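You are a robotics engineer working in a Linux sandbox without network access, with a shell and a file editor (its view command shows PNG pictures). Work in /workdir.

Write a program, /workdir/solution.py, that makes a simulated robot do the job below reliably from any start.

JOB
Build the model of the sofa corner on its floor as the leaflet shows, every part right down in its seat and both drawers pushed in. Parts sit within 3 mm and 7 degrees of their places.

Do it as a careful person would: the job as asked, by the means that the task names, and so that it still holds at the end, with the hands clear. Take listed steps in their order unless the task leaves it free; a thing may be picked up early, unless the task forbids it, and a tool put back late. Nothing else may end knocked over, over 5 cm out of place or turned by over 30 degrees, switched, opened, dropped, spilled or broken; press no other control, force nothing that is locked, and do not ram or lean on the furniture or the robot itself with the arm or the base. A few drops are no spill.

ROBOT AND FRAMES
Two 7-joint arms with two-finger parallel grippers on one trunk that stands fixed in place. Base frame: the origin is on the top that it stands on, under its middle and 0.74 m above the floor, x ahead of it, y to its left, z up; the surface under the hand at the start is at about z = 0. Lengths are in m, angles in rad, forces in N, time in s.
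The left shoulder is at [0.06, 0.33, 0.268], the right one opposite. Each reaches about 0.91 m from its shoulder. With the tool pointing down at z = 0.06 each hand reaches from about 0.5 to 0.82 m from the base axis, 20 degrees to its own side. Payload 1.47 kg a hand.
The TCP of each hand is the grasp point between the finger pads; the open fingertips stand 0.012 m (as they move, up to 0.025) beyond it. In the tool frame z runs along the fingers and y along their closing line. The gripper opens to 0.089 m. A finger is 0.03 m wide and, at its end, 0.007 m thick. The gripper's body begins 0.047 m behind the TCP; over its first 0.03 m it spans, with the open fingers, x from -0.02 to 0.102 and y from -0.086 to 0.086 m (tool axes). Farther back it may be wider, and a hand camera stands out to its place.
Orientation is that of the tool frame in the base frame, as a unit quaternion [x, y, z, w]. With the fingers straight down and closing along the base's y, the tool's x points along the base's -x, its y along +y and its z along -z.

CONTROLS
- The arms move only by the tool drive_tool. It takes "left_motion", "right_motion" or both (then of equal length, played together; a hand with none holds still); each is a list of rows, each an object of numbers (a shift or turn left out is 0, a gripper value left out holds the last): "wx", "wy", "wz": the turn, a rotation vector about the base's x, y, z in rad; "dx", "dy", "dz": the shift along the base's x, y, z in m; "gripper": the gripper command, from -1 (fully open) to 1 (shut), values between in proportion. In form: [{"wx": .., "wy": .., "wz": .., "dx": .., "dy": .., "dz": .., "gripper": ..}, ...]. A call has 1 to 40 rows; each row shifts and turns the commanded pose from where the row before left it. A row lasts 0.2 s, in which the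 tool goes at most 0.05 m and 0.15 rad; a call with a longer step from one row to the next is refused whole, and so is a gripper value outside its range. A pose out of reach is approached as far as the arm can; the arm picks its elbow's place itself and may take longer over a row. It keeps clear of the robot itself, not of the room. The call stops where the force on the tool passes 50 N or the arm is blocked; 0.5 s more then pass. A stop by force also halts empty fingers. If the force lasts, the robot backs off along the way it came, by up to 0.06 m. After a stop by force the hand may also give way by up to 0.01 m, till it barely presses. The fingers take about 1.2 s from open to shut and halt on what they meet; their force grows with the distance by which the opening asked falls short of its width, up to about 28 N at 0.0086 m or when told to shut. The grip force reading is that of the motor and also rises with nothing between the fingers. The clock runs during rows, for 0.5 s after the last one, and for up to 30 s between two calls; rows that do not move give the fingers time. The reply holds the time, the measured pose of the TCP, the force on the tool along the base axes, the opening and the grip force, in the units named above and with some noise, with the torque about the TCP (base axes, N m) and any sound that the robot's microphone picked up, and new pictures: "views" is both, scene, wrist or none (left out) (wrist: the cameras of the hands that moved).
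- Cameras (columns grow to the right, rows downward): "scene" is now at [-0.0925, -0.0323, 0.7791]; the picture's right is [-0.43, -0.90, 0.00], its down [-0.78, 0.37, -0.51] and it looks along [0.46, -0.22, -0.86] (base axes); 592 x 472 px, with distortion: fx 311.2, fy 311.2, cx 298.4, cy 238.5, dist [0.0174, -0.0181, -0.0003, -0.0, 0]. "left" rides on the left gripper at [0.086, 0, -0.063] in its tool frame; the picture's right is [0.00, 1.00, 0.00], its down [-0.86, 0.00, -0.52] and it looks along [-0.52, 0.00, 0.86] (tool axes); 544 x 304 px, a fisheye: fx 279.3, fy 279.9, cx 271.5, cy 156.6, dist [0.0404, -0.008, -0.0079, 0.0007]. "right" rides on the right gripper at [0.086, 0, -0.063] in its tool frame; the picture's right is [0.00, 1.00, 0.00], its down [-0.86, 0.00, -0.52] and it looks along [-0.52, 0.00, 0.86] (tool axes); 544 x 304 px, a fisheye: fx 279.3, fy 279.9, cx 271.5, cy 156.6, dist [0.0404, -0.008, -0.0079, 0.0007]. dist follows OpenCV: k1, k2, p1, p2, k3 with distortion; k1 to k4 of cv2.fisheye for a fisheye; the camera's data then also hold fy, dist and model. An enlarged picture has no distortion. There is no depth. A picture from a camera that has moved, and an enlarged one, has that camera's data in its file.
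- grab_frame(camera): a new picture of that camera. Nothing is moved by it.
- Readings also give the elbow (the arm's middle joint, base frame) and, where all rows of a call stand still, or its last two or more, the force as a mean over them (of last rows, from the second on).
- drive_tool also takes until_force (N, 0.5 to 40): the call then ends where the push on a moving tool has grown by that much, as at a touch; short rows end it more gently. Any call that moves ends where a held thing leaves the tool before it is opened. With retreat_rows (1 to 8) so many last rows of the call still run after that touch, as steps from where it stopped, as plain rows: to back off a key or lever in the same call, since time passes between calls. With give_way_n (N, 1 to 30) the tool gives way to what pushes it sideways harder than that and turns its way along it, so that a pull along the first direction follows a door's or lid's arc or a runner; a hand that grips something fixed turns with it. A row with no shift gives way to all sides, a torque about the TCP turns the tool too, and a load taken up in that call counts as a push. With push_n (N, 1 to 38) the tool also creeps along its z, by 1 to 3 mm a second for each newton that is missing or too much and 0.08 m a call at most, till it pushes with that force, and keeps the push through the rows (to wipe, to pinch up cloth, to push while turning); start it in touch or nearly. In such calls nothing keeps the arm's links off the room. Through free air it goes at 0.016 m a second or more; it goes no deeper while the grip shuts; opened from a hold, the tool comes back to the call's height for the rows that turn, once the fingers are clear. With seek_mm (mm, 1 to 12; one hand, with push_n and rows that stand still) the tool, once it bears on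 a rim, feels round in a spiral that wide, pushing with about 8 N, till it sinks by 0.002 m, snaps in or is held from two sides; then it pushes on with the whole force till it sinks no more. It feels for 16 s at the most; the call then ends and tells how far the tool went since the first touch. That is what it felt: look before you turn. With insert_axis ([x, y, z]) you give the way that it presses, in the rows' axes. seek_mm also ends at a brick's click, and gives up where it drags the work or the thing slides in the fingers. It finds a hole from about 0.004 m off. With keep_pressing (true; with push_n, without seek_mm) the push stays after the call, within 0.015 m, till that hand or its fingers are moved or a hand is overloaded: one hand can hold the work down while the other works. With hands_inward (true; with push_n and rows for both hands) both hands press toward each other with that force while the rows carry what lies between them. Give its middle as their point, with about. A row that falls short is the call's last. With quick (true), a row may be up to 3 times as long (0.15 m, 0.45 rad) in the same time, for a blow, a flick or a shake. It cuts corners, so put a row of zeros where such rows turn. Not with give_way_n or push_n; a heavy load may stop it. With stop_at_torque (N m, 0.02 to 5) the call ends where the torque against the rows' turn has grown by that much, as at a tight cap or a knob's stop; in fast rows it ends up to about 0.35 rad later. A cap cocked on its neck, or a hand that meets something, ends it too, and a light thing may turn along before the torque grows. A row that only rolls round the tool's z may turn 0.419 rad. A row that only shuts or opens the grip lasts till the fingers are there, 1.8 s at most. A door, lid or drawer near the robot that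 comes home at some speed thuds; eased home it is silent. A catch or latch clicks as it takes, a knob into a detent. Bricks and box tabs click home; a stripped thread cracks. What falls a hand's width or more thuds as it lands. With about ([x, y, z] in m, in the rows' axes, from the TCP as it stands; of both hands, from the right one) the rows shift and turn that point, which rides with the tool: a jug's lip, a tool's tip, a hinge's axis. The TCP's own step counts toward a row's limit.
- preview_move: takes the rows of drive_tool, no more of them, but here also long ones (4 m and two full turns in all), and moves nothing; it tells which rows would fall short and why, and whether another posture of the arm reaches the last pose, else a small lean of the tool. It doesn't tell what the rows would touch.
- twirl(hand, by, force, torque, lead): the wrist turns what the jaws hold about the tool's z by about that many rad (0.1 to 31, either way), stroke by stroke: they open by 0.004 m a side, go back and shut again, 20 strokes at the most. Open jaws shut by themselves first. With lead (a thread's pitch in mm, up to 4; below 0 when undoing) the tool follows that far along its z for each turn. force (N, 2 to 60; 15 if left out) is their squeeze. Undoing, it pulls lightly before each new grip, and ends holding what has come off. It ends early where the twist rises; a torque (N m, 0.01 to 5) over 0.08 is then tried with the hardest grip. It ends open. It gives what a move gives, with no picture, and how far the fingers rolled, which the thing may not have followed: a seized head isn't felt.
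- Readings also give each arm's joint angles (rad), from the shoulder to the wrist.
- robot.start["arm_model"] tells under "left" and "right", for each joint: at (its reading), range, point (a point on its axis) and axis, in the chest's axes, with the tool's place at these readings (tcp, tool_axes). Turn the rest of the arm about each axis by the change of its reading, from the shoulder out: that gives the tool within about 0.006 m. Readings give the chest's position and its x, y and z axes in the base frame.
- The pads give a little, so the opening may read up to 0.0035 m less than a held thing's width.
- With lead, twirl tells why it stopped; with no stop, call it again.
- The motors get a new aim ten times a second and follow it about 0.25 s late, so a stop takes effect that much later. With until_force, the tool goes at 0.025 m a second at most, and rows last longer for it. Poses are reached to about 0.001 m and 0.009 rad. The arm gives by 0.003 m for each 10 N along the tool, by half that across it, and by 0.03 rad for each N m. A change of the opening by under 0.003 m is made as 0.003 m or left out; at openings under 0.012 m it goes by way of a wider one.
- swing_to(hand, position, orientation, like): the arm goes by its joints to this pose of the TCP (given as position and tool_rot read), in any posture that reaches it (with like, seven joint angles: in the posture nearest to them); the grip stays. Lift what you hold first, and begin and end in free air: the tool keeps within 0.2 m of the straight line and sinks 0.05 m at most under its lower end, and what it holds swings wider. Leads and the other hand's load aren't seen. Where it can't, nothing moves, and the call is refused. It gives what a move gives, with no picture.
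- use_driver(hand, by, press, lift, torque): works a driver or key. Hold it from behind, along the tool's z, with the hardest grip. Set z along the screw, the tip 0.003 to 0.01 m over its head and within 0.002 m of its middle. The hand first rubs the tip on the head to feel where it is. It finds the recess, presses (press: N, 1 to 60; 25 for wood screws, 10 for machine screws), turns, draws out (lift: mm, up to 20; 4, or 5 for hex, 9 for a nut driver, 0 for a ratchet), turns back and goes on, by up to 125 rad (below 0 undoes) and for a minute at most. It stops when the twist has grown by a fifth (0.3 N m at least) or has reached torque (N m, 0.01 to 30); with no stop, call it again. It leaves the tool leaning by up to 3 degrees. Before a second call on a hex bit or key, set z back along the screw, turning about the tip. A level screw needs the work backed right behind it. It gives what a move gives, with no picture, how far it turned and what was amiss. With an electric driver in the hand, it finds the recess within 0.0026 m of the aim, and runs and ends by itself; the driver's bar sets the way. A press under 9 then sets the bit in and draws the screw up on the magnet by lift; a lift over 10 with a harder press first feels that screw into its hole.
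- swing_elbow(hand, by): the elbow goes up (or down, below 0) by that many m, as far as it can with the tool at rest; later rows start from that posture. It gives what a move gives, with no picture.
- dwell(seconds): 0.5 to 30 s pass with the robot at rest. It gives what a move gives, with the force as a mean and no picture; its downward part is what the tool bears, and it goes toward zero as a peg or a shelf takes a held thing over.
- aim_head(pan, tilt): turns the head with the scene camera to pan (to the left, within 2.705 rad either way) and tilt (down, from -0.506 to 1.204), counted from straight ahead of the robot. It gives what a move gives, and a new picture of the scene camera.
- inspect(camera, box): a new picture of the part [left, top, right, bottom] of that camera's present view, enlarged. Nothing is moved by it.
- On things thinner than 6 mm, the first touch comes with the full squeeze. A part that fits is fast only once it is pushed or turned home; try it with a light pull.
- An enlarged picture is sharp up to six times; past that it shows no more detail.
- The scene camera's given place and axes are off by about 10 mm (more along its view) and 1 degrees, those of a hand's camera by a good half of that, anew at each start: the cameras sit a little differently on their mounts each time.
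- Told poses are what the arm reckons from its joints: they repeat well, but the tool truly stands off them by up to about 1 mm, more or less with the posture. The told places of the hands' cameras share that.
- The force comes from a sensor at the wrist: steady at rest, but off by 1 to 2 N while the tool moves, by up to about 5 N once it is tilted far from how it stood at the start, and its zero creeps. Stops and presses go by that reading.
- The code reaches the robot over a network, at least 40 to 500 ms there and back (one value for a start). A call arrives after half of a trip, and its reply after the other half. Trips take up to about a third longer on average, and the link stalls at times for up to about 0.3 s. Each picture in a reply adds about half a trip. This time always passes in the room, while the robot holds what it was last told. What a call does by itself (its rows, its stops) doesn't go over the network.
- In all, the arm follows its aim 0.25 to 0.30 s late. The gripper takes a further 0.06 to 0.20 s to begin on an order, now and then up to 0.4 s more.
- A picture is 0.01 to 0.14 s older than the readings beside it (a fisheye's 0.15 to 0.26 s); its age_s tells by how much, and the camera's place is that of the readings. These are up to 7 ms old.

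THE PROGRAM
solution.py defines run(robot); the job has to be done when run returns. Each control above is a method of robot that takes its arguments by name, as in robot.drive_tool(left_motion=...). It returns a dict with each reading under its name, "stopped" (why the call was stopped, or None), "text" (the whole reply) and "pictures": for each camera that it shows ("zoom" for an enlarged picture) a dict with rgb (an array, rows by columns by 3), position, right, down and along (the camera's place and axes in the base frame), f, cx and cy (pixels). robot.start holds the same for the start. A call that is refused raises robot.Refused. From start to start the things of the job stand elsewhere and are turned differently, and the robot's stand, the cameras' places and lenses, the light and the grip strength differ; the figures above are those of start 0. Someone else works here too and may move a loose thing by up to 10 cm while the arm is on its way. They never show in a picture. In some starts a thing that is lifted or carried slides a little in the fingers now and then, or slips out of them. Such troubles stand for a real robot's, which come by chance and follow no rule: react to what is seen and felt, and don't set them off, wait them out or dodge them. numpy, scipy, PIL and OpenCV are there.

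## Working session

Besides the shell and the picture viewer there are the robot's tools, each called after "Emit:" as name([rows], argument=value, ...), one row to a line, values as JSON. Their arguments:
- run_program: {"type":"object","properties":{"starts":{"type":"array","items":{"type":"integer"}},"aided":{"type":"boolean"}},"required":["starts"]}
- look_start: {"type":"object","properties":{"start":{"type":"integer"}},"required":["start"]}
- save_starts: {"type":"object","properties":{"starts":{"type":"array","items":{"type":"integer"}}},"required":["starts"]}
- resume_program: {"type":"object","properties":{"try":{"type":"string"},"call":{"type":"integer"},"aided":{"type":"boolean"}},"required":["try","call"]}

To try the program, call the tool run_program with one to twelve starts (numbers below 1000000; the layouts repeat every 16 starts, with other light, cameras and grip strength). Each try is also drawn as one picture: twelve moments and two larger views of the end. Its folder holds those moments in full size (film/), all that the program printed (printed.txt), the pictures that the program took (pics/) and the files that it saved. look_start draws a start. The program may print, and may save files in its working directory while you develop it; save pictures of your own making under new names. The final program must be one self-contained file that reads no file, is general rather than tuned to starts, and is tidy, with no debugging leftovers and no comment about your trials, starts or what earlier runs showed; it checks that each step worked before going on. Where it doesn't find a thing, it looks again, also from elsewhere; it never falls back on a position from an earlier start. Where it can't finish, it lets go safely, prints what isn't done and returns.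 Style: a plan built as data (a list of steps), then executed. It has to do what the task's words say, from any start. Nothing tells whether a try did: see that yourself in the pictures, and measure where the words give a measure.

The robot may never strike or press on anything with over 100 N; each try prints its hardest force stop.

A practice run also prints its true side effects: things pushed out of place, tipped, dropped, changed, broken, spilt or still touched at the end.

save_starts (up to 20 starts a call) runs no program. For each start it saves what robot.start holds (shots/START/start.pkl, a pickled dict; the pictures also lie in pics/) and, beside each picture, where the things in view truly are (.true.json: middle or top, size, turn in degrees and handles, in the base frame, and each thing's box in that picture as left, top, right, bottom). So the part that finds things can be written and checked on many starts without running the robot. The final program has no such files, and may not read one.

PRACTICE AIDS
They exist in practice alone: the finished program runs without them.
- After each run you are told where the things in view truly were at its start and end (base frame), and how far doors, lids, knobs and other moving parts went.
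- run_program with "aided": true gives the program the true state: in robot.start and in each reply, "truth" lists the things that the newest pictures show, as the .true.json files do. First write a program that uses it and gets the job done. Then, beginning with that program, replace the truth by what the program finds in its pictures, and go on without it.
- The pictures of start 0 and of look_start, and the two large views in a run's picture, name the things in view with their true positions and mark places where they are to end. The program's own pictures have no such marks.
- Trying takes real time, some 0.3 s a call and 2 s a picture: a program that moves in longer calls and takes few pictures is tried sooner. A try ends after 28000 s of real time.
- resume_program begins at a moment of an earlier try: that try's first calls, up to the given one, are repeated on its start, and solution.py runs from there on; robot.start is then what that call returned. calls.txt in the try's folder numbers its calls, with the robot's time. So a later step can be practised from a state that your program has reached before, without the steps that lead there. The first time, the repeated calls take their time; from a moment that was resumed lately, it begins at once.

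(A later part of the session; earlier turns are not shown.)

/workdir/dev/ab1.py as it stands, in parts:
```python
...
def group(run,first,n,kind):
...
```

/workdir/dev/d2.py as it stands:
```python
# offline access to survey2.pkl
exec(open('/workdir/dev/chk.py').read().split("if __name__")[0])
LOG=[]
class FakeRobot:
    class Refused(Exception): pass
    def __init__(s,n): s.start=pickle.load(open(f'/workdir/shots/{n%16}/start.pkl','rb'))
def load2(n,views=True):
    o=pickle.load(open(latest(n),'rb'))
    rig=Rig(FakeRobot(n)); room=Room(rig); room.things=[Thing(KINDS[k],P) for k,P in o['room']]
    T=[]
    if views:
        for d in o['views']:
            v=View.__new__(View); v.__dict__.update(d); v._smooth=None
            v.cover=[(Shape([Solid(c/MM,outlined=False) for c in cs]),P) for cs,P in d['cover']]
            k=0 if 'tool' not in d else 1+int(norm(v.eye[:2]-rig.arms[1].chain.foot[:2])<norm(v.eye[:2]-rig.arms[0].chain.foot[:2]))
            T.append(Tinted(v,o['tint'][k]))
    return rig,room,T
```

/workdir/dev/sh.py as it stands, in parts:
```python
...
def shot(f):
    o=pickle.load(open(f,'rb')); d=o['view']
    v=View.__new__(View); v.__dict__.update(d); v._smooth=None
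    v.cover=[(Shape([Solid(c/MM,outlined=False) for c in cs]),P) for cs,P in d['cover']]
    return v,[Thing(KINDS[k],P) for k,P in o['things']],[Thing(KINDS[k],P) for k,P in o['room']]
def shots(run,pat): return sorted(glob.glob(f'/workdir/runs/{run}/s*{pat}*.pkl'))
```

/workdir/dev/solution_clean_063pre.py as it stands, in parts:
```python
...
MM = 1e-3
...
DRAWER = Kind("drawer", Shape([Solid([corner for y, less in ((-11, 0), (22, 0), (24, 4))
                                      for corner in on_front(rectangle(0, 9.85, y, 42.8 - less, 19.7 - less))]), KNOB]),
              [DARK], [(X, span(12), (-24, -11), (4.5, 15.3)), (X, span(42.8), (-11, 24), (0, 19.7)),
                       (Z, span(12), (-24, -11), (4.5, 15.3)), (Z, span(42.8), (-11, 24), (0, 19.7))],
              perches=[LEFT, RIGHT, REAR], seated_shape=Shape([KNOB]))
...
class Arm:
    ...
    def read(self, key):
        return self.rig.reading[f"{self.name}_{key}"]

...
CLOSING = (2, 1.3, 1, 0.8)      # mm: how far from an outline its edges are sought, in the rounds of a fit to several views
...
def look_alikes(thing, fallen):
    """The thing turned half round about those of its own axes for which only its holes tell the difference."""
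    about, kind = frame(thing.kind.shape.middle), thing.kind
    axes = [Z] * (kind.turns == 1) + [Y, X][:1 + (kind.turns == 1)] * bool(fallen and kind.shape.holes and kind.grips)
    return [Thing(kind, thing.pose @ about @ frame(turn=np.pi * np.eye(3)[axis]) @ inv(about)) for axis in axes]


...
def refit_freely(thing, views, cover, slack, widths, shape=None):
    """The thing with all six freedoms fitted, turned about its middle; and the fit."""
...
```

```bash
cd /workdir; cat src/fa_spot.py
```

```text
# ---------------------------------------------------------------------------
# Finding the parts by their colours and outlines
# ---------------------------------------------------------------------------

COARSE = 2
KIT_REACH = 0.68      # what lies farther from the floor than this is more likely somebody else's
CERTAIN, SURE, FAIR = 0.8, 0.72, 0.62       # the least matches of a part that is where it is thought to be, by how likely that is
CLOSING = (2, 1.3, 1, 0.8)      # mm: how far from an outline its edges are sought, in the rounds of a fit to several views
TINT_NOISE = np.array([0.03, 0.04, 0.25], np.float32)


def tints(colours):
    red, green, blue = np.moveaxis(np.log(colours + 8), -1, 0)
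    return np.stack([red - green, green - blue, green], -1)


def table_tint(views, floor):
    """The table's colour in one camera, from round the floor."""
    points = apply(floor, grid((0.3, 0.01), (0.2, 0.01), (0, 1)) + FLOOR.shape.middle * (1, 1, 0))
    found = []
    for view in views:
        pixels = view.project(points)
        keep = view.holds(pixels) & ~view.covered(points + 1 * MM * UP, [(FLOOR.shape, floor)])
        found.append(sample(view.smooth, pixels)[0][keep])
    return np.median(tints(np.vstack(found)), 0)


class Tinted:
    """A view at half size, as the difference of its colours from the bare table nearby."""

    def __init__(self, view, table):
        self.view, self.maps = view, {}
        tint = tints(view.smooth[::COARSE, ::COARSE]) - table.astype(np.float32)
        ground = 0
        for tolerance in (2.5, 1.2):
            bare = np.exp(-0.5 * (((tint - ground) / (tolerance * TINT_NOISE)) ** 2).sum(2, keepdims=True))
            ground = cv2.GaussianBlur(tint * bare, (0, 0), 10) / (cv2.GaussianBlur(bare, (0, 0), 10)[..., None] + 0.03)
        self.tint = (tint - ground * np.float32((1, 1, 0.5))) / TINT_NOISE

    def likeness(self, kind):
        """From 0 to 1, how much of each pixel has the colour of this kind."""
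        for colour in set(kind.colours) - set(self.maps):
            aim = np.float32(colour) / TINT_NOISE
            share = np.clip(self.tint @ aim / (aim @ aim), 0, 1.6)
            stray = norm(self.tint - share[..., None] * aim, axis=2) / (1.5 + 0.2 * share * norm(aim))
            self.maps[colour] = np.minimum(share, 1) * np.exp(-0.5 * stray ** 2)
        return np.max([self.maps[colour] for colour in kind.colours], 0)

    def on_level(self, pixels, z):
        """Where the lines of sight through these pixels of the half-size picture cross a height."""
        view = self.view
        rays = np.insert((np.atleast_2d(pixels) * COARSE - view.centre) / view.focal, 2, 1, 1) @ view.T[:3, :3].T
        return view.eye + rays * ((z - view.eye[2]) / np.minimum(rays[:, 2:], -0.05))

    def stencil(self, thing):
        """The thing's silhouette less a band round it, and the pixel of its corner."""
        outlines = [self.view.project(cloud) / COARSE for cloud in thing.coloured]
        corner = np.floor(np.vstack(outlines).min(0)).astype(int) - 4
        inside = np.zeros(np.clip(np.ceil(np.vstack(outlines).max(0)).astype(int) + 5 - corner, 1, 600)[::-1], np.uint8)
        for outline in outlines:
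            cv2.fillConvexPoly(inside, cv2.convexHull(np.round((outline - corner) * 8).astype(np.int32)), 1, shift=3)
        band = cv2.dilate(inside, np.ones((7, 7))) - inside
        return np.float32(inside / max(inside.sum(), 1) - band / max(band.sum(), 1)), corner

    def slide(self, thing, likeness, reach):
        """Slide the thing over its support, by up to reach pixels, to where its colour fills it best."""
        stencil, corner = self.stencil(thing)
        size = np.array(stencil.shape[::-1]) + 2 * reach
        patch = cv2.warpAffine(likeness, np.c_[np.eye(2), reach - corner], tuple(size), flags=cv2.INTER_NEAREST)
        _, score, _, place = cv2.minMaxLoc(cv2.matchTemplate(patch, stencil, cv2.TM_CCORR))
        pixel = self.view.project(thing.middle) / COARSE + place - reach
        return score, Thing(thing.kind, shifted(thing.pose, self.on_level(pixel, thing.middle[2])[0] - thing.middle))

    def patches(self, kind, z, cover):
        """Places at this height where the picture has a patch of the kind's colour."""
        likeness = self.likeness(kind)
        scale = self.view.focal[0] / COARSE / (1.3 * (self.view.eye[2] - z))
        size = max(1.0, 0.3 * scale * np.prod(kind.shape.high - kind.shape.low) ** (1 / 3))
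        blob = cv2.GaussianBlur(likeness, (0, 0), size) - cv2.GaussianBlur(likeness, (0, 0), 2.5 * size)
        peaks = np.argwhere((blob > 0.12) & (blob == cv2.dilate(blob, np.ones((int(4 * size) | 1,) * 2))))[:, ::-1]
        points = self.on_level(peaks, z)
        return points[self.view.holds(peaks * COARSE, 4) & in_reach(points) & ~self.view.covered(points, cover)]

    def contrast(self, thing, cover):
        """How much more of its colour lies inside the thing's outline than outside; None if too little is in view."""
        if not self.view.holds(self.view.project(thing.middle)):
            return None
        stencil, corner = self.stencil(thing)
        means, ground = [], FLOOR_TOP if thing.corners[:, 2].min() > FLOOR_TOP / 2 else 0.0
        for part, z, least in ((stencil > 0, thing.middle[2], 0.55), (stencil < 0, ground + 1 * MM, 0.25)):
            pixels = np.argwhere(part)[::1 + part.sum() // 200, ::-1] + corner
            free = self.view.holds(pixels * COARSE) & ~self.view.covered(self.on_level(pixels, z), cover)
            if thing.kind.mirrors:      # paper looks the same
                free &= ~self.view.covered(self.on_level(pixels, ground), [pair for pair in cover if pair[0] is LEAFLET.shape])
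            if free.sum() <= least * len(free):
                return None
            means.append(self.likeness(thing.kind)[tuple(pixels[free].T[::-1])].mean())
        return means[0] - means[1]


def in_reach(points):
    return (points[..., 0] > -0.1) & (points[..., 0] < 0.75) & (np.abs(points[..., 1]) < 1.0)


def slid(pose, x):
    """The pose shifted over the table by x[0] and x[1], and turned on the spot by x[2]."""
    return frame(pose[:3, 3] + (x[0], x[1], 0), upright(0, 0, 0, x[2])[:3, :3] @ pose[:3, :3])


def look_alikes(thing, fallen):
    """The thing turned half round about those of its own axes for which only its holes tell the difference."""
    about, kind = frame(thing.kind.shape.middle), thing.kind
    axes = [Z] * (kind.turns == 1) + [Y, X][:1 + (kind.turns == 1)] * bool(fallen and kind.shape.holes and kind.grips)
    return [Thing(kind, thing.pose @ about @ frame(turn=np.pi * np.eye(3)[axis]) @ inv(about)) for axis in axes]


def spins_freely(thing):
    return thing.kind.turns == ROUND and abs(thing.pose[2, 2]) > 0.9


def refit(thing, views, cover, reach, turn, widths=(1.2, 0.7, 0.4, 0.3, 0.3)):
    """The thing where its edges fit these views, up to reach and turn from where it was thought to be; and the fit."""
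    turn = 1e-6 if spins_freely(thing) else turn
    cell = reach / 8
    steps = grid((reach, cell), (reach, cell), (turn, max(cell / thing.kind.shape.radius, turn / 8)))
    found = fit(views, thing.kind.shape, lambda v, x: inv(v.T) @ slid(thing.pose, x), np.zeros(3), [reach, reach, turn],
                cover=cover, search=(steps, 1.5 * reach + turn * thing.kind.shape.radius, 0.7 * cell), widths=widths)
    return Thing(thing.kind, slid(thing.pose, found.x)), found


def refit_end(window, view):
    """The window set right along its length by its nearer end, which the long edges outweigh in a fit of the whole."""
    outward = np.sign(apply(inv(window.pose), view.eye)) * (1, 0, 0)
    found = fit([view], WINDOW_END, lambda v, x: inv(v.T) @ window.pose @ frame((80 * MM + x[0]) * outward), [-6 * MM], [20 * MM],
                search=(grid((14 * MM, 0.3 * MM)), 25 * MM, 0.4 * MM), widths=(0.5, 0.3))
    return Thing(WINDOW, window.pose @ frame(found.x[0] * outward)) if found.spread[0] < 0.3 * MM else window


def refit_freely(thing, views, cover, slack, widths, shape=None):
    """The thing with all six freedoms fitted, turned about its middle; and the fit."""
    centre = frame(thing.middle)

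    def pose(x):
        return centre @ twist(x) @ inv(centre) @ thing.pose

    found = fit(views, shape or thing.kind.shape, lambda v, x: inv(v.T) @ pose(x), np.zeros(6), np.repeat(slack, 3), cover, widths=widths)
    return Thing(thing.kind, pose(found.x)), found


def find_at_seat(kind, seat, views, cover):
    """A part as these views show it in a seat or, if that is clearly more like them, caught on its way in; and the match."""
    thing, best = refit_freely(Thing(kind, seat.pose), views, cover, (2 * MM, 0.03), CLOSING, kind.seated_shape)
    say("at seat", kind.name, best.x * 1e3, best.match, best.seen)
    if best.match >= CERTAIN:
        return thing, best.match
    tip = 0.16 * (seat.entry[2] != 0)
    slack = np.array([3 * MM, 3 * MM, 3 * MM, 0.1, 0.1, 1e-6 if kind.turns == ROUND else 0.05])
    steps = grid((2 * MM, 1 * MM), (2 * MM, 1 * MM), (3 * MM, 1 * MM), (tip / 2, 0.02), (tip / 2, 0.02), (0, 1))
    search, fits = (steps, 4 * MM + tip * kind.shape.radius, 0.8 * MM), []
    backs = np.arange(3 * MM, norm(seat.entry) + 3 * MM, 5 * MM)
    for shape, back, (x, y) in itertools.product({kind.shape, kind.seated_shape}, backs, grid((tip, 0.16), (tip, 0.16))):
        start = shifted(seat.pose, -back * unit(seat.entry)) @ frame(turn=(x, y, 0))
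        found = fit(views, shape, lambda v, x: inv(v.T) @ start @ twist(x), np.zeros(6), slack, cover, search, CLOSING[1:])
        fits.append((found, start @ twist(found.x)))
    found, pose = max(fits, key=lambda pair: pair[0].evidence)
    say("caught", step_between(seat.pose, pose) * 1e3, found.match)
    return (Thing(kind, pose), found.match) if found.match > best.match + 0.08 else (thing, best.match)


def proposals(kind, rests, tinted, cover, supports):
    """Things of this kind, on the table or one of the supports, that would explain a patch of colour; with their scores."""
    found = []
    for seen, support, rest in itertools.product(tinted, [None, *supports], rests):
        model = Thing(kind, raised(rest, support.top if support else 0.0))
        likeness = seen.likeness(kind)
        sweep = 0 if spins_freely(model) else 360 if kind.turns != 2 or rest is not kind.rests[0] else 180
        for point in seen.patches(kind, model.middle[2], cover):
            if support and not support.lies_under(point):
                continue
            reach = int((0.8 if kind.mirrors else 0.5) * kind.shape.radius * seen.view.focal[0] / COARSE / norm(point - seen.view.eye)) + 3
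            yaws = np.arange(0, sweep + 1, 10 if kind.shape.radius > 0.05 else 15) * DEG
            turned_ones = [Thing(kind, upright(0, 0, 0, yaw) @ model.pose) for yaw in yaws]
            found.append(max((seen.slide(Thing(kind, shifted(t.pose, point - t.middle)), likeness, reach) for t in turned_ones),
                             key=lambda pair: pair[0]))
    return sorted((pair for pair in found if pair[0] > 0.25), key=lambda pair: -pair[0])


def alike(a, b, reach, turn):
    """Whether two things of one kind stand much the same."""
    if norm(a.middle - b.middle) > reach:
        return False
    agree = dot(a.pose[:3, :3].T, b.pose[:3, :3].T)
    return agree[2] > np.cos(turn) and (a.kind.turns == ROUND or np.abs(agree).min() > np.cos(turn))


def best_of(fits):
    """Of a thing and its look-alikes, each with its fit, the one that fits best; in doubt if another does nearly as well."""
    (thing, found), *rivals = sorted(fits, key=lambda pair: -pair[1].evidence)
    thing.doubt = any(found.evidence - rival.evidence < 0.12 for _, rival in rivals)
    return thing, found


def refit_leaning(thing, views, cover):
    """The thing fitted from leans to all sides; and the fit."""
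    about = frame(thing.middle)
    leans = [about @ frame(turn=(x, y, 0)) @ inv(about) @ thing.pose for x, y in grid((0.3, 0.3), (0.3, 0.3))]
    fits = [refit_freely(Thing(thing.kind, pose), views, cover, (0.01, 0.4), (5, 4, 3, 2.5, 2, 1.3)) for pose in leans]
    best = max(fits, key=lambda pair: pair[1].evidence)[0]
    return best_of([refit_freely(twin, views, cover, (3 * MM, 0.1), CLOSING[:3]) for twin in (best, *look_alikes(best, True))])


def appraise(thing, tinted, cover, reach=10 * MM, fallen=False, leaning=False):
    """The thing fitted to the views that show it from different sides, and from 0 to 1 how well they bear it out."""
    showing, sides = [], []
    for seen in sorted(tinted, key=lambda t: norm(t.view.project(thing.middle) / t.view.size - 0.5)):
        side = unit(seen.view.eye - thing.middle)
        if len(showing) < 5 and all(side @ other < 0.995 for other in sides) and seen.contrast(thing, cover) is not None:
            showing.append(seen)
            sides.append(side)
    if not showing:
        return 0.0, thing
    views = [seen.view for seen in showing]
    first = refit(thing, views, cover, reach, 12 * DEG, CLOSING[:3])
    thing, found = best_of([first, *(refit(twin, views, cover, 3 * MM, 2 * DEG, CLOSING[:3]) for twin in look_alikes(first[0], fallen))])
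    if leaning and len(views) > 1 and found.match < 0.85:
        leant, better = refit_leaning(thing, views, cover)
        if better.match > found.match + 0.12:
            thing, found = leant, better
    thing.fallen = fallen
    contrasts = [seen.contrast(thing, cover) or 0.0 for seen in showing]
    thing.info = ([round(float(c),2) for c in contrasts], round(float(found.match), 2)); thing.views=views
    return np.mean(np.clip([*contrasts, 0.2], 0, 0.6)) / 0.6 * found.match ** 2, thing


def lifted_clear(thing, taken, most):
    """The thing raised by up to most, till it no longer lies deep in these blocks; or None."""
    poses = np.array([raised(thing.pose, rise) for rise in np.arange(0, most + 1 * MM, 4 * MM)])
    clear = clearance(carried(poses, thing.kind.blocks), taken, exact=True) > -8 * MM
    return Thing(thing.kind, poses[clear.argmax()]) if clear.any() else None


def has_room(thing, room):
    return clearance(thing.blocks, room.filled(thing.kind), exact=True) > -3 * MM


def candidates(kind, count, rests, tinted, room, fallen):
    """Things of this kind that the views may show in about one of these poses, each with its merit."""
    cover, taken, tried, rated = room.cover(), room.filled(kind), [], []
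    for _, guess in proposals(kind, rests, tinted, cover, room.supports() if fallen else []):
        thing = lifted_clear(guess, taken, 12 * MM * fallen)
        if thing and len(tried) < 6 + 4 * count + 10 * fallen and not any(alike(thing, t, 7 * MM, 20 * DEG) for t in tried):
            tried.append(thing)
            merit, thing = appraise(thing, tinted, cover, fallen=fallen, leaning=fallen and len(tried) <= 4 * count + 2)
            aside = abs(apply(inv(room.floor.pose), thing.middle)[0])
            merit *= np.interp(aside, (KIT_REACH - 0.08, KIT_REACH), (1, 0.4)) * 0.7 ** max(room.times_lost(thing) - 1, 0)
            rated += [(merit * (1.0 if thing.pose[2, 2] > 0.9 or fallen else 0.6), thing)] * bool(merit > 0.15 and has_room(thing, room))
    return rated


def discover(kind, count, tinted, room, fallen=False):
    """Add up to count things of this kind that the views show to the room. Fallen ones may also be propped up on an edge."""
    rated = candidates(kind, count, kind.rests if fallen else kind.rests[:1 + len(kind.falls)], tinted, room, fallen)
    if fallen and not any(merit > 0.55 for merit, _ in rated):
        rated += [(merit, thing) for merit, thing in candidates(kind, count, kind.leans, tinted, room, fallen) if merit > 0.35]
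    found = []
    LOG.append((kind, rated))
    for _, thing in sorted(rated, key=lambda pair: -pair[0]):
        if len(found) < count and has_room(thing, room):
            found.append(thing)
            room.things.append(thing)
    return found
```

```bash
cd /workdir; cat src/d_parts.py; cat dev/ab7.py dev/ab1.py dev/off.py
```

```text
# ---------------------------------------------------------------------------
# The kit (mm). Each part has its origin in the middle of its underside,
# x to the right and y to the back as it stands in the model.
# ---------------------------------------------------------------------------

X, Y, Z = range(3)
ROUND = 0

# Colours as they differ from the table's: log red/green, log green/blue, log brightness.
BEECH, YELLOW, BRASS = (0.08, 0.10, -0.15), (0.03, 0.80, 0.0), (0.11, 0.44, -0.2)
GREY, BLUE, DARK, BLACK = (-0.07, -0.14, 0.1), (-0.2, -0.3, 0.1), (-0.05, -0.22, -0.9), (0.0, -0.07, -1.3)
GREEN, TEAL, BROWN = (-0.32, -0.06, 0.0), (-0.45, -0.16, -0.6), (0.11, -0.05, -0.55)


@dataclass(eq=False)
class Kind:
    name: str
    shape: Shape
    colours: tuple = ()
    grips: tuple = ()       # (closing axis, x, y and z range of what the pads can bear on)
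    turns: int = 1          # in how many ways it can be turned on the spot and look the same
    falls: tuple = ()       # the sides that it readily comes to lie on
    perches: tuple = ()     # other sides that it can stand on
    mirrors: bool = False   # its sides mirror the table, so only upper faces show its colour
    seated_shape: Shape = None      # what shows of it in its seat, if not all

    def __post_init__(self):
        self.seated_shape = self.seated_shape or self.shape
        self.blocks = np.array([block(*np.c_[s.corners.min(0), s.corners.max(0)] / MM) for s in self.shape.solids])
        self.bulk = block(*np.c_[self.shape.low, self.shape.high] / MM)[None]
        self.rests = [np.eye(4)] + [self.lying_on(side) for side in (*self.falls, *self.perches)]

    def lying_on(self, side):
        """Its pose on the table, with that side down and its middle over the origin."""
        planes = ConvexHull(self.shape.corners).equations
        nearness = planes[:, :3] @ side / -(planes[:, :3] @ self.shape.middle + planes[:, 3])
        return self.balanced(planes[nearness > nearness.max() * (1 - 1e-6), :3].mean(0))

    def balanced(self, down):
        T = frame(turn=Rotation.align_vectors([-UP], [unit(down)])[0].as_matrix())
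        return shifted(T, -np.r_[apply(T, self.shape.middle)[:2], apply(T, self.shape.corners)[:, 2].min()])

    @property
    def leans(self):
        """Its poses on an edge, in which it may be propped up by something else."""
        edges = [down for down in itertools.product((-1, 0, 1), repeat=3) if np.count_nonzero(down) == 2]
        distinct = [down for down in edges if self.turns == 1 or (down[:2] == (1, 0) if self.turns == ROUND else down[:2] > (0, 0))]
        return [self.balanced(np.array(down, float)) for down in distinct]


@dataclass(eq=False)
class Thing:
    kind: Kind
    pose: np.ndarray
    seated: bool = False
    doubt: bool = False     # its sides were not clearly told apart
    fallen: bool = False    # it may have come to lie on any of them

    @property
    def middle(self):
        return apply(self.pose, self.kind.shape.middle)

    @property
    def corners(self):
        return apply(self.pose, self.kind.shape.corners)

    @property
    def blocks(self):
        return carried(self.pose, self.kind.blocks)

    @property
    def top(self):
        """The height of its upper face, pins left out."""
        return apply(self.pose, self.kind.shape.solids[0].corners)[:, 2].max()

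    def lies_under(self, point, margin=5 * MM):
        shape, local = self.kind.shape, apply(inv(self.pose), point)
        return (np.abs(local - shape.middle) < (shape.high - shape.low) / 2 + margin)[:2].all()

    @property
    def coloured(self):
        """For each solid, the corners of what shows the part's colour."""
        clouds, up = [solid.corners for solid in self.kind.shape.solids], self.pose[2, :3]
        if self.kind.mirrors:
            faces = np.diag(np.sign(up))[:, np.abs(up) > 0.5]
            clouds = [c[(c @ faces > (c @ faces).max(0) - 1 * MM).any(1)] for c in clouds]
        return [apply(self.pose, cloud) for cloud in clouds]


def cushion(name, size, axes, holes, **more):
    flat = [span(length - 6, middle) for length, middle in zip(size, (0, 0, size[2] / 2))]
    whole = [span(size[0]), span(size[1]), (0, size[2])]
    grips = [(axis, *flat[:axis], whole[axis], *flat[axis + 1:]) for axis in axes]
    return Kind(name, Shape([box(*whole, rounded=4)], holes), [YELLOW], grips, **more)


def pin(x, y, foot, top, radius=3.0):
    return turned([(foot, radius), (top - 2, radius), (top, radius - 1.3)], x, y, 16)


def sockets(*places):
    return [circle(x, y, 0, 3.4, 12)[::-1] for x, y in places]


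def on_front(outline):
    """An outline drawn on a level face, stood up so that it faces the front."""
    return np.array(outline)[:, [0, 2, 1]]


FRONT, REAR, LEFT, RIGHT, HEAD = (0, -1, 0), (0, 1, 0), (-1, 0, 0), (1, 0, 0), (0, 0, 1)
BASE_PINS = [(s * x, y) for s in BOTH for x, y in ((14.7, -8.2), (50.7, -8.2), (75.2, -19.2), (75.2, 2.8), (55, 21.2))]
BUTTONS = [on_front(circle(6.43 * k, z, -7.35, 1.95, 8)) for k in range(-9, 10, 2) for z in (24.9, 38.9)]

FLOOR = Kind("floor", Shape(
    [box((-150, 210), (-140, 80), (0, 30), outlined=False)],
    [circle(66 * i, 17 * j, 30, 4.45, 16) for i in BOTH for j in BOTH]
    + [rectangle(32 * i, -94, 30, 12.65, 48.6) for i in BOTH]
    + [rectangle(0, 66, 30, 200.9, 12.75), rectangle(152, 26, 30, 100.8, 40.7), circle(-120, 22, 30, 16.3)]))
LANDMARKS = Shape(FLOOR.shape.solids, FLOOR.shape.holes, [rectangle(30, -30, 30, 360, 220), rectangle(-1.4, -50, 30.4, 187, 164.2)])
LEG = Kind("leg", Shape([turned([(0, 3.2), (1, 4.15), (10.6, 4.15)]), turned([(10.6, 4.3), (22.2, 6.5), (32.1, 6.5)]),
                         pin(0, 0, 32.1, 39, 3.5)]),
           [BEECH], [(X, span(13), span(4), (22.2, 32.1)), (Z, span(6), span(6), (0, 39))], ROUND, falls=[FRONT])
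BASE = Kind("base", Shape([box(span(167.8), span(57.8), (0, 16), rounded=3)] + [pin(x, y, 16, 23.8) for x, y in BASE_PINS],
                          sockets(*itertools.product((-66, 66), (-17, 17)))),
            [YELLOW], [(Y, span(162), span(57.8), (2.5, 13.5))], perches=[HEAD, LEFT, RIGHT])
PAD = cushion("pad", (63.8, 40.8, 13.9), (X, Y), sockets((-18, 0), (18, 0)), turns=2, falls=[HEAD], perches=[FRONT, REAR])
BACK = cushion("back", (167.8, 14.7, 50), (Y, Z), BUTTONS + sockets((-55, 0), (55, 0)),
               falls=[FRONT, REAR], perches=[LEFT, RIGHT])
ARMREST = cushion("armrest", (16.9, 40.8, 32.2), (X, Y, Z), sockets((0, -11), (0, 11)),
                  turns=2, falls=[RIGHT], perches=[FRONT, REAR, HEAD])
TRESTLE = Kind("trestle", Shape([box(span(12), span(48), (0, 12.5)), box(span(12), span(48), (34, 41.4)), pin(0, 0, 41.4, 50)]
                                + [box(span(12), span(4.9, 21.55 * s), (12.5, 34)) for s in BOTH]),
               [GREY], [(Y, span(12), span(48), (0, 41.4)), (X, span(12), span(48), (34, 41.4))], 2,
               falls=[RIGHT], perches=[FRONT], mirrors=True)
TOP = Kind("table top", Shape([box(span(103.7), span(53.6), (0, 8.5))]),
           [GREEN], [(Y, span(103.7), span(53.6), (0, 8.5))], 2)
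STAND = Kind("lamp stand", Shape([turned([(0, 14.2), (2, 15.75), (11.9, 15.75)], creases=True), turned([(82, 5.9), (100, 5.9)], creases=True),
                                  turned([(11.9, 11), (64, 6)], outlined=False), turned([(64, 6), (82, 4.5)], outlined=False),
                                  pin(0, 0, 100, 112)]),
             [BRASS], [(X, span(11.8), span(4), (82, 100)), (X, span(31.5), span(4), (2, 11.9))], ROUND, falls=[FRONT])
SHADE = Kind("lampshade", Shape([turned([(0, 18), (27, 17.1)], creases=True)], sockets((0, 0))),
             [GREY], [(X, span(35.5), span(4), (0, 27)), (Z, span(24), span(24), (0, 27))], ROUND, falls=[FRONT, HEAD])
SIDEBOARD = Kind("sideboard", Shape([Solid(rectangle(0, 0, 0, 97.4, 37.4) + rectangle(0, 0, 1.3, 100, 40) + rectangle(0, 0, 77.4, 100, 40))],
                                    [circle(26, 0, 77.4, 7.5)] + [on_front(rectangle(24 * s, 56.5, -20, 44, 21)) for s in BOTH]),
                 [DARK, BLACK], [(Y, span(100), span(40), (0, 77.4)), (Z, span(100), span(40), (0, 77.4))],
                 falls=[FRONT, REAR], perches=[LEFT, RIGHT])
SIDEBOARD_TOP = Shape([box(span(100), span(40), (76.4, 77.4), outlined=False)], marks=[rectangle(0, 0, 77.4, 100, 40)])
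VASE = Kind("vase", Shape([turned([(0, 6.7), (8.2, 6.7)]), turned([(8.2, 7), (13.6, 9.5), (23.8, 9.5), (30.5, 4.7)]),
                           turned([(30.5, 4.7), (36.8, 5.85)], creases=True)]),
            [TEAL], [(X, span(19), span(4), (13.6, 23.8)), (Z, span(8), span(8), (0, 36.8))], ROUND, falls=[FRONT])
KNOB = box(span(12), (-24, -11), (4.5, 15.3))
DRAWER = Kind("drawer", Shape([Solid([corner for y, less in ((-11, 0), (22, 0), (24, 4))
                                      for corner in on_front(rectangle(0, 9.85, y, 42.8 - less, 19.7 - less))]), KNOB]),
              [DARK], [(X, span(12), (-24, -11), (4.5, 15.3)), (X, span(42.8), (-11, 24), (0, 19.7)),
                       (Z, span(12), (-24, -11), (4.5, 15.3)), (Z, span(42.8), (-11, 24), (0, 19.7))],
              perches=[LEFT, RIGHT, REAR], seated_shape=Shape([KNOB]))
WINDOW = Kind("window", Shape([box(span(200), span(12), (0, 139))]),
              [GREY, BLUE], [(Y, span(200), span(12), (0, 139))], 2, perches=[FRONT])
WINDOW_END = Shape([box(span(40), span(12), (138, 139))])
WINDOW.rests[0] = upright(0, 0, 6.5 * MM)

WINDOW_RACK = Kind("window rack", Shape([box(span(220), span(40), (0, 16))]), [BROWN], turns=2)
LEG_RACK = Kind("leg rack", Shape([box(span(160), span(40), (0, 16))], [circle(20 * k, 0, 16, 4.9, 12) for k in (-3, -1, 1, 3)]),
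                [BROWN], turns=2)
LEAFLET = Kind("leaflet", Shape([Solid([(210 * s, y + t, z) for s in BOTH for y, z in ((0, 0), (151, 262)) for t in (0, 4)], False)]))
LEAFLET.blocks = np.vstack([carried(frame(turn=(-30 * DEG, 0, 0)), [block(span(432), (-6, 10), (0, 310))]),
                            [block(span(428), (-10, 175), (0, 12)), block(span(300), (80, 175), (0, 140))]])
import re,sys
exec(open('/workdir/dev/off.py').read())
b=builder(sys.argv[1]); P=b.planner
for t in b.room.things: print(t.kind.name,(t.middle*1e3).round(),t.pose[2,:3].round(2),round(yaw_of(t.pose)/DEG),t.seated)
t=b.room.loose(LEG)[0]; target=b.target(b.undone[0])
print('axis',t.pose[:3,2].round(2),'feet',[a.chain.foot for a in b.rig.arms])
for bold in (False,True):
    P.begin(bold); holds=holds_of(LEG,P.pitch)
    tools,costs,openings=P.outlook(t,standing_place(LEG,t.pose),EVERY)
    print('bold',bold,'stances',{round(w*1e3):int(np.isfinite(costs[holds.widths==w]).sum()) for w in np.unique(holds.widths)})
    for arm in b.mover.working_arms:
        c,_=P.reach_costs(arm,tools,costs,openings,holds.groups); ok=np.isfinite(c)
        print(arm.name,{round(w*1e3):int(ok[holds.widths==w].sum()) for w in np.unique(holds.widths)},c.min())
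        idx=np.argwhere(ok); seen=set(); n=0
        for r,j in idx[np.argsort(c[ok])]:
            if (holds.groups[r],j) in seen: continue
            seen.add((holds.groups[r],j))
            carry=Carry(arm,t,holds.widths[r],spins(ROUND)[j],holds.frames[r],openings[r,j],0.0,t.pose,UP*0.02,0.02)
            print('   ',round(c[r,j],2),round(holds.widths[r]*1e3),tools[r,j,:3,2].round(2),tools[r,j,:3,0].round(2),P.reach_grasp(carry) is not None); n+=1
            if n>7: break
    t0=time.time(); S=P.stopovers(t,target,len(LEG.rests)); print('stopovers',[((p.pose[:3,3]*1e3).round().tolist(),p.pose[:3,2].round(1).tolist(),d) for p,d in S[:8]],time.time()-t0)
import re,sys
exec(open('/workdir/dev/off.py').read()); exec(open('/workdir/dev/sh.py').read().split("read())\n")[1])
def group(run,first,n,kind):
    fs=[f for f in shots(run,'again') if first<=int(re.search(r'/s(\d+)_',f).group(1))<first+n]
    o=pickle.load(open(fs[0],'rb')); s=o['state']
    num=int(re.search(r'start(\d+)',fs[0]).group(1)); r=FakeRobot(num); b=Builder(r); restore(b,s); b.room.sought=[]
    V=[shot(f)[0] for f in fs]
    def tint(v):
        if not hasattr(v,'tool'): return b.rig.table_tint
        return b.rig.arms[int(norm(v.eye[:2]-b.rig.arms[1].chain.foot[:2])<norm(v.eye[:2]-b.rig.arms[0].chain.foot[:2]))].table_tint
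    return b,V,[Tinted(v,tint(v)) for v in V]
if __name__=='__main__':
  for run,first,kind in (('060_start106',125,TRESTLE),('060_start84',82,ARMREST)):
    b,V,T=group(run,first,3,kind)
    b.room.forget([t for t in b.room.loose(kind) if t.fallen])
    print(run,b.surveyor.missing())
    cover=b.room.cover()
    for seen in T: print('patches',(seen.patches(kind,0.01,cover)*1e3).round().tolist(),'uncovered',(seen.patches(kind,0.01,[])*1e3).round().tolist())
    for propped in (False,True):
        P=proposals(kind,kind.leans if propped else kind.rests,T,cover,b.room.supports())
        print('proposals',len(P))
        for s,t in P[:14]: print('  ',round(s,2),(t.middle*1e3).round(),t.pose[2,:3].round(2),round(clearance(t.blocks,b.room.filled(kind))*1e3))
        t0=time.time(); found=discover(kind,1,T,b.room,True,propped); print(time.time()-t0); b.room.forget(found)
        for m,t in sorted(LOG[-1][1],key=lambda p:-p[0]): print(round(m,2),t.middle*1e3,t.pose[2,:3],t.info)
    ims=[np.hstack([cv2.resize(s.view.rgb,s.tint.shape[1::-1]),cv2.cvtColor(np.uint8(255*s.likeness(kind)),cv2.COLOR_GRAY2RGB)]) for s in T]
    cv2.imwrite(f'/workdir/pics/like_{kind.name}.png',np.vstack(ims)[...,::-1])
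# offline builder from a state pickle
exec(open('/workdir/dev/d2.py').read())
import time
src=open('/workdir/dev/x7.py').read(); exec(src[src.index('def describe'):src.index('def finish')]); exec(src[src.index('def restore'):src.index('def mark')])
def builder(f):
    n=int(re.search(r'start(\d+)',f).group(1)); s=pickle.load(open(f,'rb')); r=FakeRobot(n); r.start['arm_model']=s.get('arm_model') or r.start['arm_model']
    b=Builder(r); restore(b,s); b.room.sought=[]; return b
```

```bash
cd /workdir; grep -n -i "sideboard\|drawer\|Stopped\|doubt" runs/062_start91/log.txt | cut -c1-220 | head -90; cat dev/sh.py
```

```text
6:found sideboard [  98.18 -567.3    38.7 ] [0. 0. 1.] 164.62 ([0.65, 0.59, 0.58, 0.47, 0.62], 0.93)
13:found drawer [ 357.74 -728.06    9.85] [0. 0. 1.] 19.91 ([0.62, 0.61, 0.52, 0.63, 0.56], 0.9)
14:found drawer [ 279.07 -569.2     9.85] [0. 0. 1.] -152.09 ([0.55, 0.56, 0.51, 0.54, 0.59], 0.85)
105:doubt pad 0.82 -0.07 True
121:doubt pad 0.82 0.05 True
200:doubt armrest 0.79 0.01 True
223:doubt armrest 0.81 -0.11 True
276:look sideboard [0.37 0.06 0.  ] -0.02 0.94 0.24
398:== sideboard t 2709.90 1820
399:seat R sideboard from [  99. -567.   39.] w40 t0/0 m9/9 h[0, 0, 59] so22 to [ 366.05 -372.2    20.  ] [0. 0. 1.]
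400:look sideboard [-0.04 -0.12  0.  ] -0.10 0.96 1.00
402:DROP sideboard lift tilt 28
404:TROUBLE the sideboard slipped out of the fingers
405:== sideboard t 2729.80 1828
406:found sideboard [  71.01 -470.06   20.  ] [0. 1. 0.] 156.75 ([0.61, 0.72, 0.77], 0.97)
407:== sideboard t 2782.60 1853
408:doubt sideboard 0.64 -179.98 True
409:set down R sideboard from [  71. -469.   20.] w77 t-45/45 m6/6 h[9, 16, 39] so14 to [460.  218.7  50. ] [1. 0. 0.]
410:look sideboard [-0.02  0.21  0.  ] -0.19 0.91 1.00
412:held sideboard [-0.01 -0.01 -0.03 -0.05 -0.43 -1.07] 0.98
414:== sideboard t 2877.50 1906
415:seat R sideboard from [460. 180.  50.] w40 t-60/30 m9/9 h[13, 0, 62] so22 to [ 366.05 -372.2    20.  ] [0. 0. 1.]
416:look sideboard [0.5  0.66 0.  ] -0.01 0.80 1.00
418:held sideboard [ 0.15 -0.06 -0.01 -0.2   2.82  0.8 ] 0.65 [0.31 1.39] 0.64 [-0.61  8.81] 0.79
473:review sideboard 0.66/0.20 0.97/0.19 0.85/0.62 0.57/0.85 0.72/0.61 0.84/0.62 [ 0.13  0.33 -1.17]
475:doubt vase 0.60 -0.00 False
525:review sideboard 0.62/0.21 0.97/0.18 0.84/0.61 0.57/0.85 0.75/0.61 0.84/0.62 [ 0.21  0.24 -1.13]
527:doubt vase 0.60 -0.00 False
577:review sideboard 0.63/0.21 0.97/0.19 0.84/0.61 0.57/0.85 0.73/0.61 0.84/0.62 [ 0.26  0.25 -1.14]
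579:doubt vase 0.59 -0.00 False
629:review sideboard 0.65/0.19 0.97/0.18 0.84/0.61 0.57/0.85 0.72/0.61 0.84/0.62 [ 0.26  0.29 -1.13]
631:doubt vase 0.63 -0.00 False
681:review sideboard 0.66/0.21 0.97/0.18 0.84/0.61 0.58/0.85 0.72/0.61 0.83/0.62 [ 0.3   0.25 -1.13]
683:doubt vase 0.61 0.00 False
739:review sideboard 0.71/0.31 0.79/0.08 0.58/0.27 0.57/0.85 0.74/0.61 0.84/0.62 [ 0.44  0.13 -1.09]
741:doubt vase 0.65 -0.00 False
748:TROUBLE the sideboard doesn't look as it did
767:review sideboard 0.70/0.30 0.90/0.06 0.56/0.29 0.57/0.85 0.71/0.61 0.83/0.62 [ 0.45  0.17 -1.16]
775:TROUBLE the sideboard doesn't look as it did
794:review sideboard 0.70/0.31 0.83/0.07 0.56/0.29 0.57/0.85 0.71/0.61 0.83/0.62 [ 0.41  0.12 -1.15]
802:TROUBLE the sideboard doesn't look as it did
821:review sideboard 0.71/0.31 0.84/0.07 0.60/0.27 0.57/0.85 0.72/0.61 0.83/0.62 [ 0.38  0.18 -1.13]
829:TROUBLE the sideboard doesn't look as it did
848:review sideboard 0.71/0.30 0.83/0.07 0.58/0.29 0.57/0.85 0.72/0.61 0.84/0.62 [ 0.48  0.15 -1.19]
856:TROUBLE the sideboard doesn't look as it did
875:review sideboard 0.69/0.31 0.90/0.06 0.55/0.27 0.57/0.85 0.73/0.61 0.84/0.62 [ 0.5   0.15 -1.17]
883:TROUBLE the sideboard doesn't look as it did
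902:review sideboard 0.71/0.31 0.91/0.08 0.57/0.29 0.57/0.85 0.73/0.61 0.84/0.62 [ 0.43  0.19 -1.12]
910:TROUBLE the sideboard doesn't look as it did
914:== left drawer t 4776.40 2624
930:review sideboard 0.70/0.31 0.82/0.06 0.56/0.29 0.57/0.85 0.73/0.61 0.84/0.62 [ 0.42  0.15 -1.14]
931:== left drawer t 4849.90 2649
932:seat R drawer from [ 279. -569.   10.] w12 t-0/-0 m9/9 h[0, -34, 5] so48 to [ 357.86 -348.2    66.6 ] [0. 0. 1.]
933:look drawer [-0.14  0.33  0.  ] -0.30 0.83 1.00
935:held drawer [ 0.01  0.07  0.09  0.28 -0.68 -3.41] 0.95
941:held drawer [-0.08  0.    0.01 -0.59  0.29  7.9 ] 0.93
945:TROUBLE the drawer doesn't go into the sideboard
946:== left drawer t 4897.60 2669
947:held drawer [-0.03 -0.03  0.07 -0.04 -0.21  2.04] 0.97
964:review sideboard 0.63/0.21 0.97/0.18 0.84/0.61 0.56/0.85 0.72/0.61 0.84/0.62 [ 0.12  0.08 -1.13]
965:== left drawer t 4979.60 2699
966:seat R drawer from [ 278. -570.   10.] w12 t0/-0 m9/9 h[0, -34, 5] so48 to [ 357.86 -348.2    66.6 ] [0. 0. 1.]
967:look drawer [-0.24 -0.77  0.  ] -0.17 0.83 1.00
969:held drawer [-0.04  0.05  0.1   0.31 -0.76 -2.16] 0.94
973:TROUBLE the drawer doesn't go into the sideboard
974:== left drawer t 5013.40 2712
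975:held drawer [-0.03  0.02  0.05  0.03  0.25  0.98] 0.95
992:review sideboard 0.65/0.20 0.97/0.18 0.84/0.61 0.57/0.85 0.71/0.61 0.84/0.62 [ 0.11  0.07 -1.11]
993:== left drawer t 5106.80 2745
994:shove R drawer from [ 358. -728.   10.] w0 t-0/-0 m0/0 h[0, 0, 20] so0 to [ 342.74 -743.06    0.  ] [0. 0. 1.]
995:== left drawer t 5154.00 2780
996:found drawer [ 343.89 -742.69    9.85] [0. 0. 1.] 19.59 ([0.65, 0.61, 0.57], 0.93)
997:== left drawer t 5176.80 2796
998:shove R drawer from [ 277. -571.   10.] w0 t-0/-0 m0/0 h[0, 0, 20] so0 to [ 292.39 -585.64    0.1 ] [0. 0. 1.]
999:== left drawer t 5222.10 2828
1000:found drawer [ 290.29 -583.62    9.85] [0. 0. 1.] -150.48 ([0.6, 0.57, 0.63], 0.92)
1001:== left drawer t 5254.50 2848
1002:shove R drawer from [ 344. -743.   10.] w0 t-0/-0 m0/0 h[0, 0, 20] so0 to [ 328.89 -757.69    0.  ] [0. 0. 1.]
1003:== left drawer t 5299.50 2882
1004:found drawer [ 330.67 -757.82    9.85] [0. 0. 1.] 19.50 ([0.61, 0.65, 0.58, 0.65, 0.57], 0.94)
1005:== left drawer t 5384.30 2938
1006:shove R drawer from [ 290. -584.   10.] w0 t-0/-0 m0/0 h[0, 0, 20] so0 to [ 305.29 -598.62    0.  ] [0. 0. 1.]
1007:== left drawer t 5428.40 2973
1008:found drawer [ 301.39 -595.14    9.85] [0. 0. 1.] -150.45 ([0.6, 0.56, 0.63], 0.9)
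1009:== left drawer t 5460.90 2991
1010:shove R drawer from [ 331. -758.   10.] w0 t-0/-0 m0/0 h[0, 0, 20] so0 to [ 315.67 -772.82    0.  ] [0. 0. 1.]
1011:== left drawer t 5504.40 3028
1012:found drawer [ 318.06 -772.1     9.85] [0. 0. 1.] 19.78 ([0.65, 0.61, 0.61], 0.91)
1013:== left drawer t 5528.90 3051
1014:shove R drawer from [ 301. -595.   10.] w0 t-0/-0 m0/0 h[0, 0, 20] so0 to [ 316.39 -610.14    0.  ] [0. 0. 1.]
# load debug shots
exec(open('/workdir/dev/d2.py').read())
def shot(f):
    o=pickle.load(open(f,'rb')); d=o['view']
    v=View.__new__(View); v.__dict__.update(d); v._smooth=None
    v.cover=[(Shape([Solid(c/MM,outlined=False) for c in cs]),P) for cs,P in d['cover']]
    return v,[Thing(KINDS[k],P) for k,P in o['things']],[Thing(KINDS[k],P) for k,P in o['room']]
def shots(run,pat): return sorted(glob.glob(f'/workdir/runs/{run}/s*{pat}*.pkl'))
```

```bash
cd /workdir; sed -n 402,426p runs/062_start91/log.txt | cut -c1-220; cat > dev/ac1.py <<'E'
import re,sys
exec(open('/workdir/dev/sh.py').read())
run=sys.argv[1]
fs=shots(run,'review'); nums=[int(re.search(r'/s(\d+)_',f).group(1)) for f in fs]
groups=[]
for f,n in zip(fs,nums):
    if groups and n==groups[-1][-1][1]+1: groups[-1].append((f,n))
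    else: groups.append([(f,n)])
for g in groups[:int(sys.argv[2])] if int(sys.argv[2])>0 else groups[-1:]:
    S=[shot(f) for f,_ in g]; V=[s[0] for s in S]; room=S[0][2]
    for t in S[0][1]:
        if t.kind.turns!=1 or t.kind is DRAWER: continue
        cover=[(o.kind.shape,o.pose) for o in room if not (o.kind is t.kind and np.allclose(o.pose,t.pose))]
        out=[]
        for twin in (t,*look_alikes(t,True)):
            r=refit_freely(twin,V,cover,(3*MM,0.03),CLOSING,t.kind.seated_shape)[1]
            out.append(f'{r.match:.2f}/{r.evidence:.2f}/{r.seen:.2f}')
        print(run,g[0][1],len(V),t.kind.name,out)
E
python dev/ac1.py 062_start91 3; for s in 86 88 89; do python dev/ac1.py 062_start$s 0; done
```

```text
DROP sideboard lift tilt 28
slip 69.50 None [  91.4  -548.    105.34]
TROUBLE the sideboard slipped out of the fingers
== sideboard t 2729.80 1828
found sideboard [  71.01 -470.06   20.  ] [0. 1. 0.] 156.75 ([0.61, 0.72, 0.77], 0.97)
== sideboard t 2782.60 1853
doubt sideboard 0.64 -179.98 True
set down R sideboard from [  71. -469.   20.] w77 t-45/45 m6/6 h[9, 16, 39] so14 to [460.  218.7  50. ] [1. 0. 0.]
look sideboard [-0.02  0.21  0.  ] -0.19 0.91 1.00
grip 78.00 77.40 [-0.02 -0.5   0.27  1.8  -1.68 -2.15] 0.06 0.98 1.00
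held sideboard [-0.01 -0.01 -0.03 -0.05 -0.43 -1.07] 0.98
set down [ 0.33 -0.67 -0.06  0.41 -3.29  1.79]
== sideboard t 2877.50 1906
seat R sideboard from [460. 180.  50.] w40 t-60/30 m9/9 h[13, 0, 62] so22 to [ 366.05 -372.2    20.  ] [0. 0. 1.]
look sideboard [0.5  0.66 0.  ] -0.01 0.80 1.00
grip 39.90 40.00 [-0.81  0.05 -0.16 -0.29  0.2  -0.23] 0.06 0.68 0.74
held sideboard [ 0.15 -0.06 -0.01 -0.2   2.82  0.8 ] 0.65 [0.31 1.39] 0.64 [-0.61  8.81] 0.79
floor [-0.53 -0.28 -0.15 -0.08  0.06 -0.47] [0.21 0.23 0.49] 0.97 0.14
insert False short -1.58 off [ 0.76  0.07 -1.58  1.41  5.96  2.8 ] [ 2.1 -0.4  0.8]
floor [-0.3  -0.28 -0.04 -0.1  -0.02 -0.28] [0.17 0.21 0.48] 0.97 0.16
after [-0.42  0.22 -1.1  -1.65 -0.36 -0.45] 0.84 1.00
== vase t 2911.50 1918
seat R vase from [ 186. -699.   18.] w19 t-0/-0 m9/9 h[0, 0, 14] so19 to [ 366.05 -398.2    90.4 ] [0. 0. 1.]
look vase [ 0.85 -0.07  0.  ] 0.00 0.81 1.00
grip 18.90 19.00 [-0.45 -0.01  0.13 -4.54 -2.67 -0.09] 0.06 0.94 0.76
062_start91 46 6 base ['0.97/2.81/1.00', '0.81/1.83/1.00', '0.32/-1.01/1.00', '0.32/-1.01/1.00']
062_start91 81 6 base ['0.97/2.45/0.97', '0.85/1.80/0.95', '0.32/-0.89/0.97', '0.35/-0.77/0.97']
062_start86 136 6 back ['0.87/1.48/0.88', '0.80/0.98/0.88', '0.75/1.08/0.87', '0.74/0.87/0.89']
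062_start86 136 6 sideboard ['0.77/0.64/0.74', '0.81/0.66/0.73', '0.74/0.52/0.72', '0.97/0.66/0.63']
062_start86 136 6 base ['0.99/0.74/0.44', '0.99/0.70/0.38', '0.99/0.73/0.46', '0.99/0.73/0.41']
062_start88 208 6 base ['0.99/0.71/0.43', '0.99/0.68/0.38', '0.99/0.71/0.46', '0.99/0.69/0.40']
062_start88 208 6 sideboard ['0.83/0.92/0.75', '0.82/0.75/0.73', '0.82/0.74/0.76', '0.94/0.67/0.63']
062_start88 208 6 back ['0.88/1.36/0.87', '0.81/0.90/0.86', '0.74/0.96/0.89', '0.75/0.81/0.89']
062_start89 125 6 back ['0.86/1.29/0.83', '0.78/0.82/0.82', '0.72/0.87/0.81', '0.73/0.74/0.82']
062_start89 125 6 sideboard ['0.77/0.72/0.75', '0.80/0.70/0.78', '0.81/0.70/0.75', '0.93/0.69/0.70']
062_start89 125 6 base ['0.99/0.72/0.43', '0.99/0.68/0.37', '0.99/0.72/0.45', '0.99/0.70/0.39']
```

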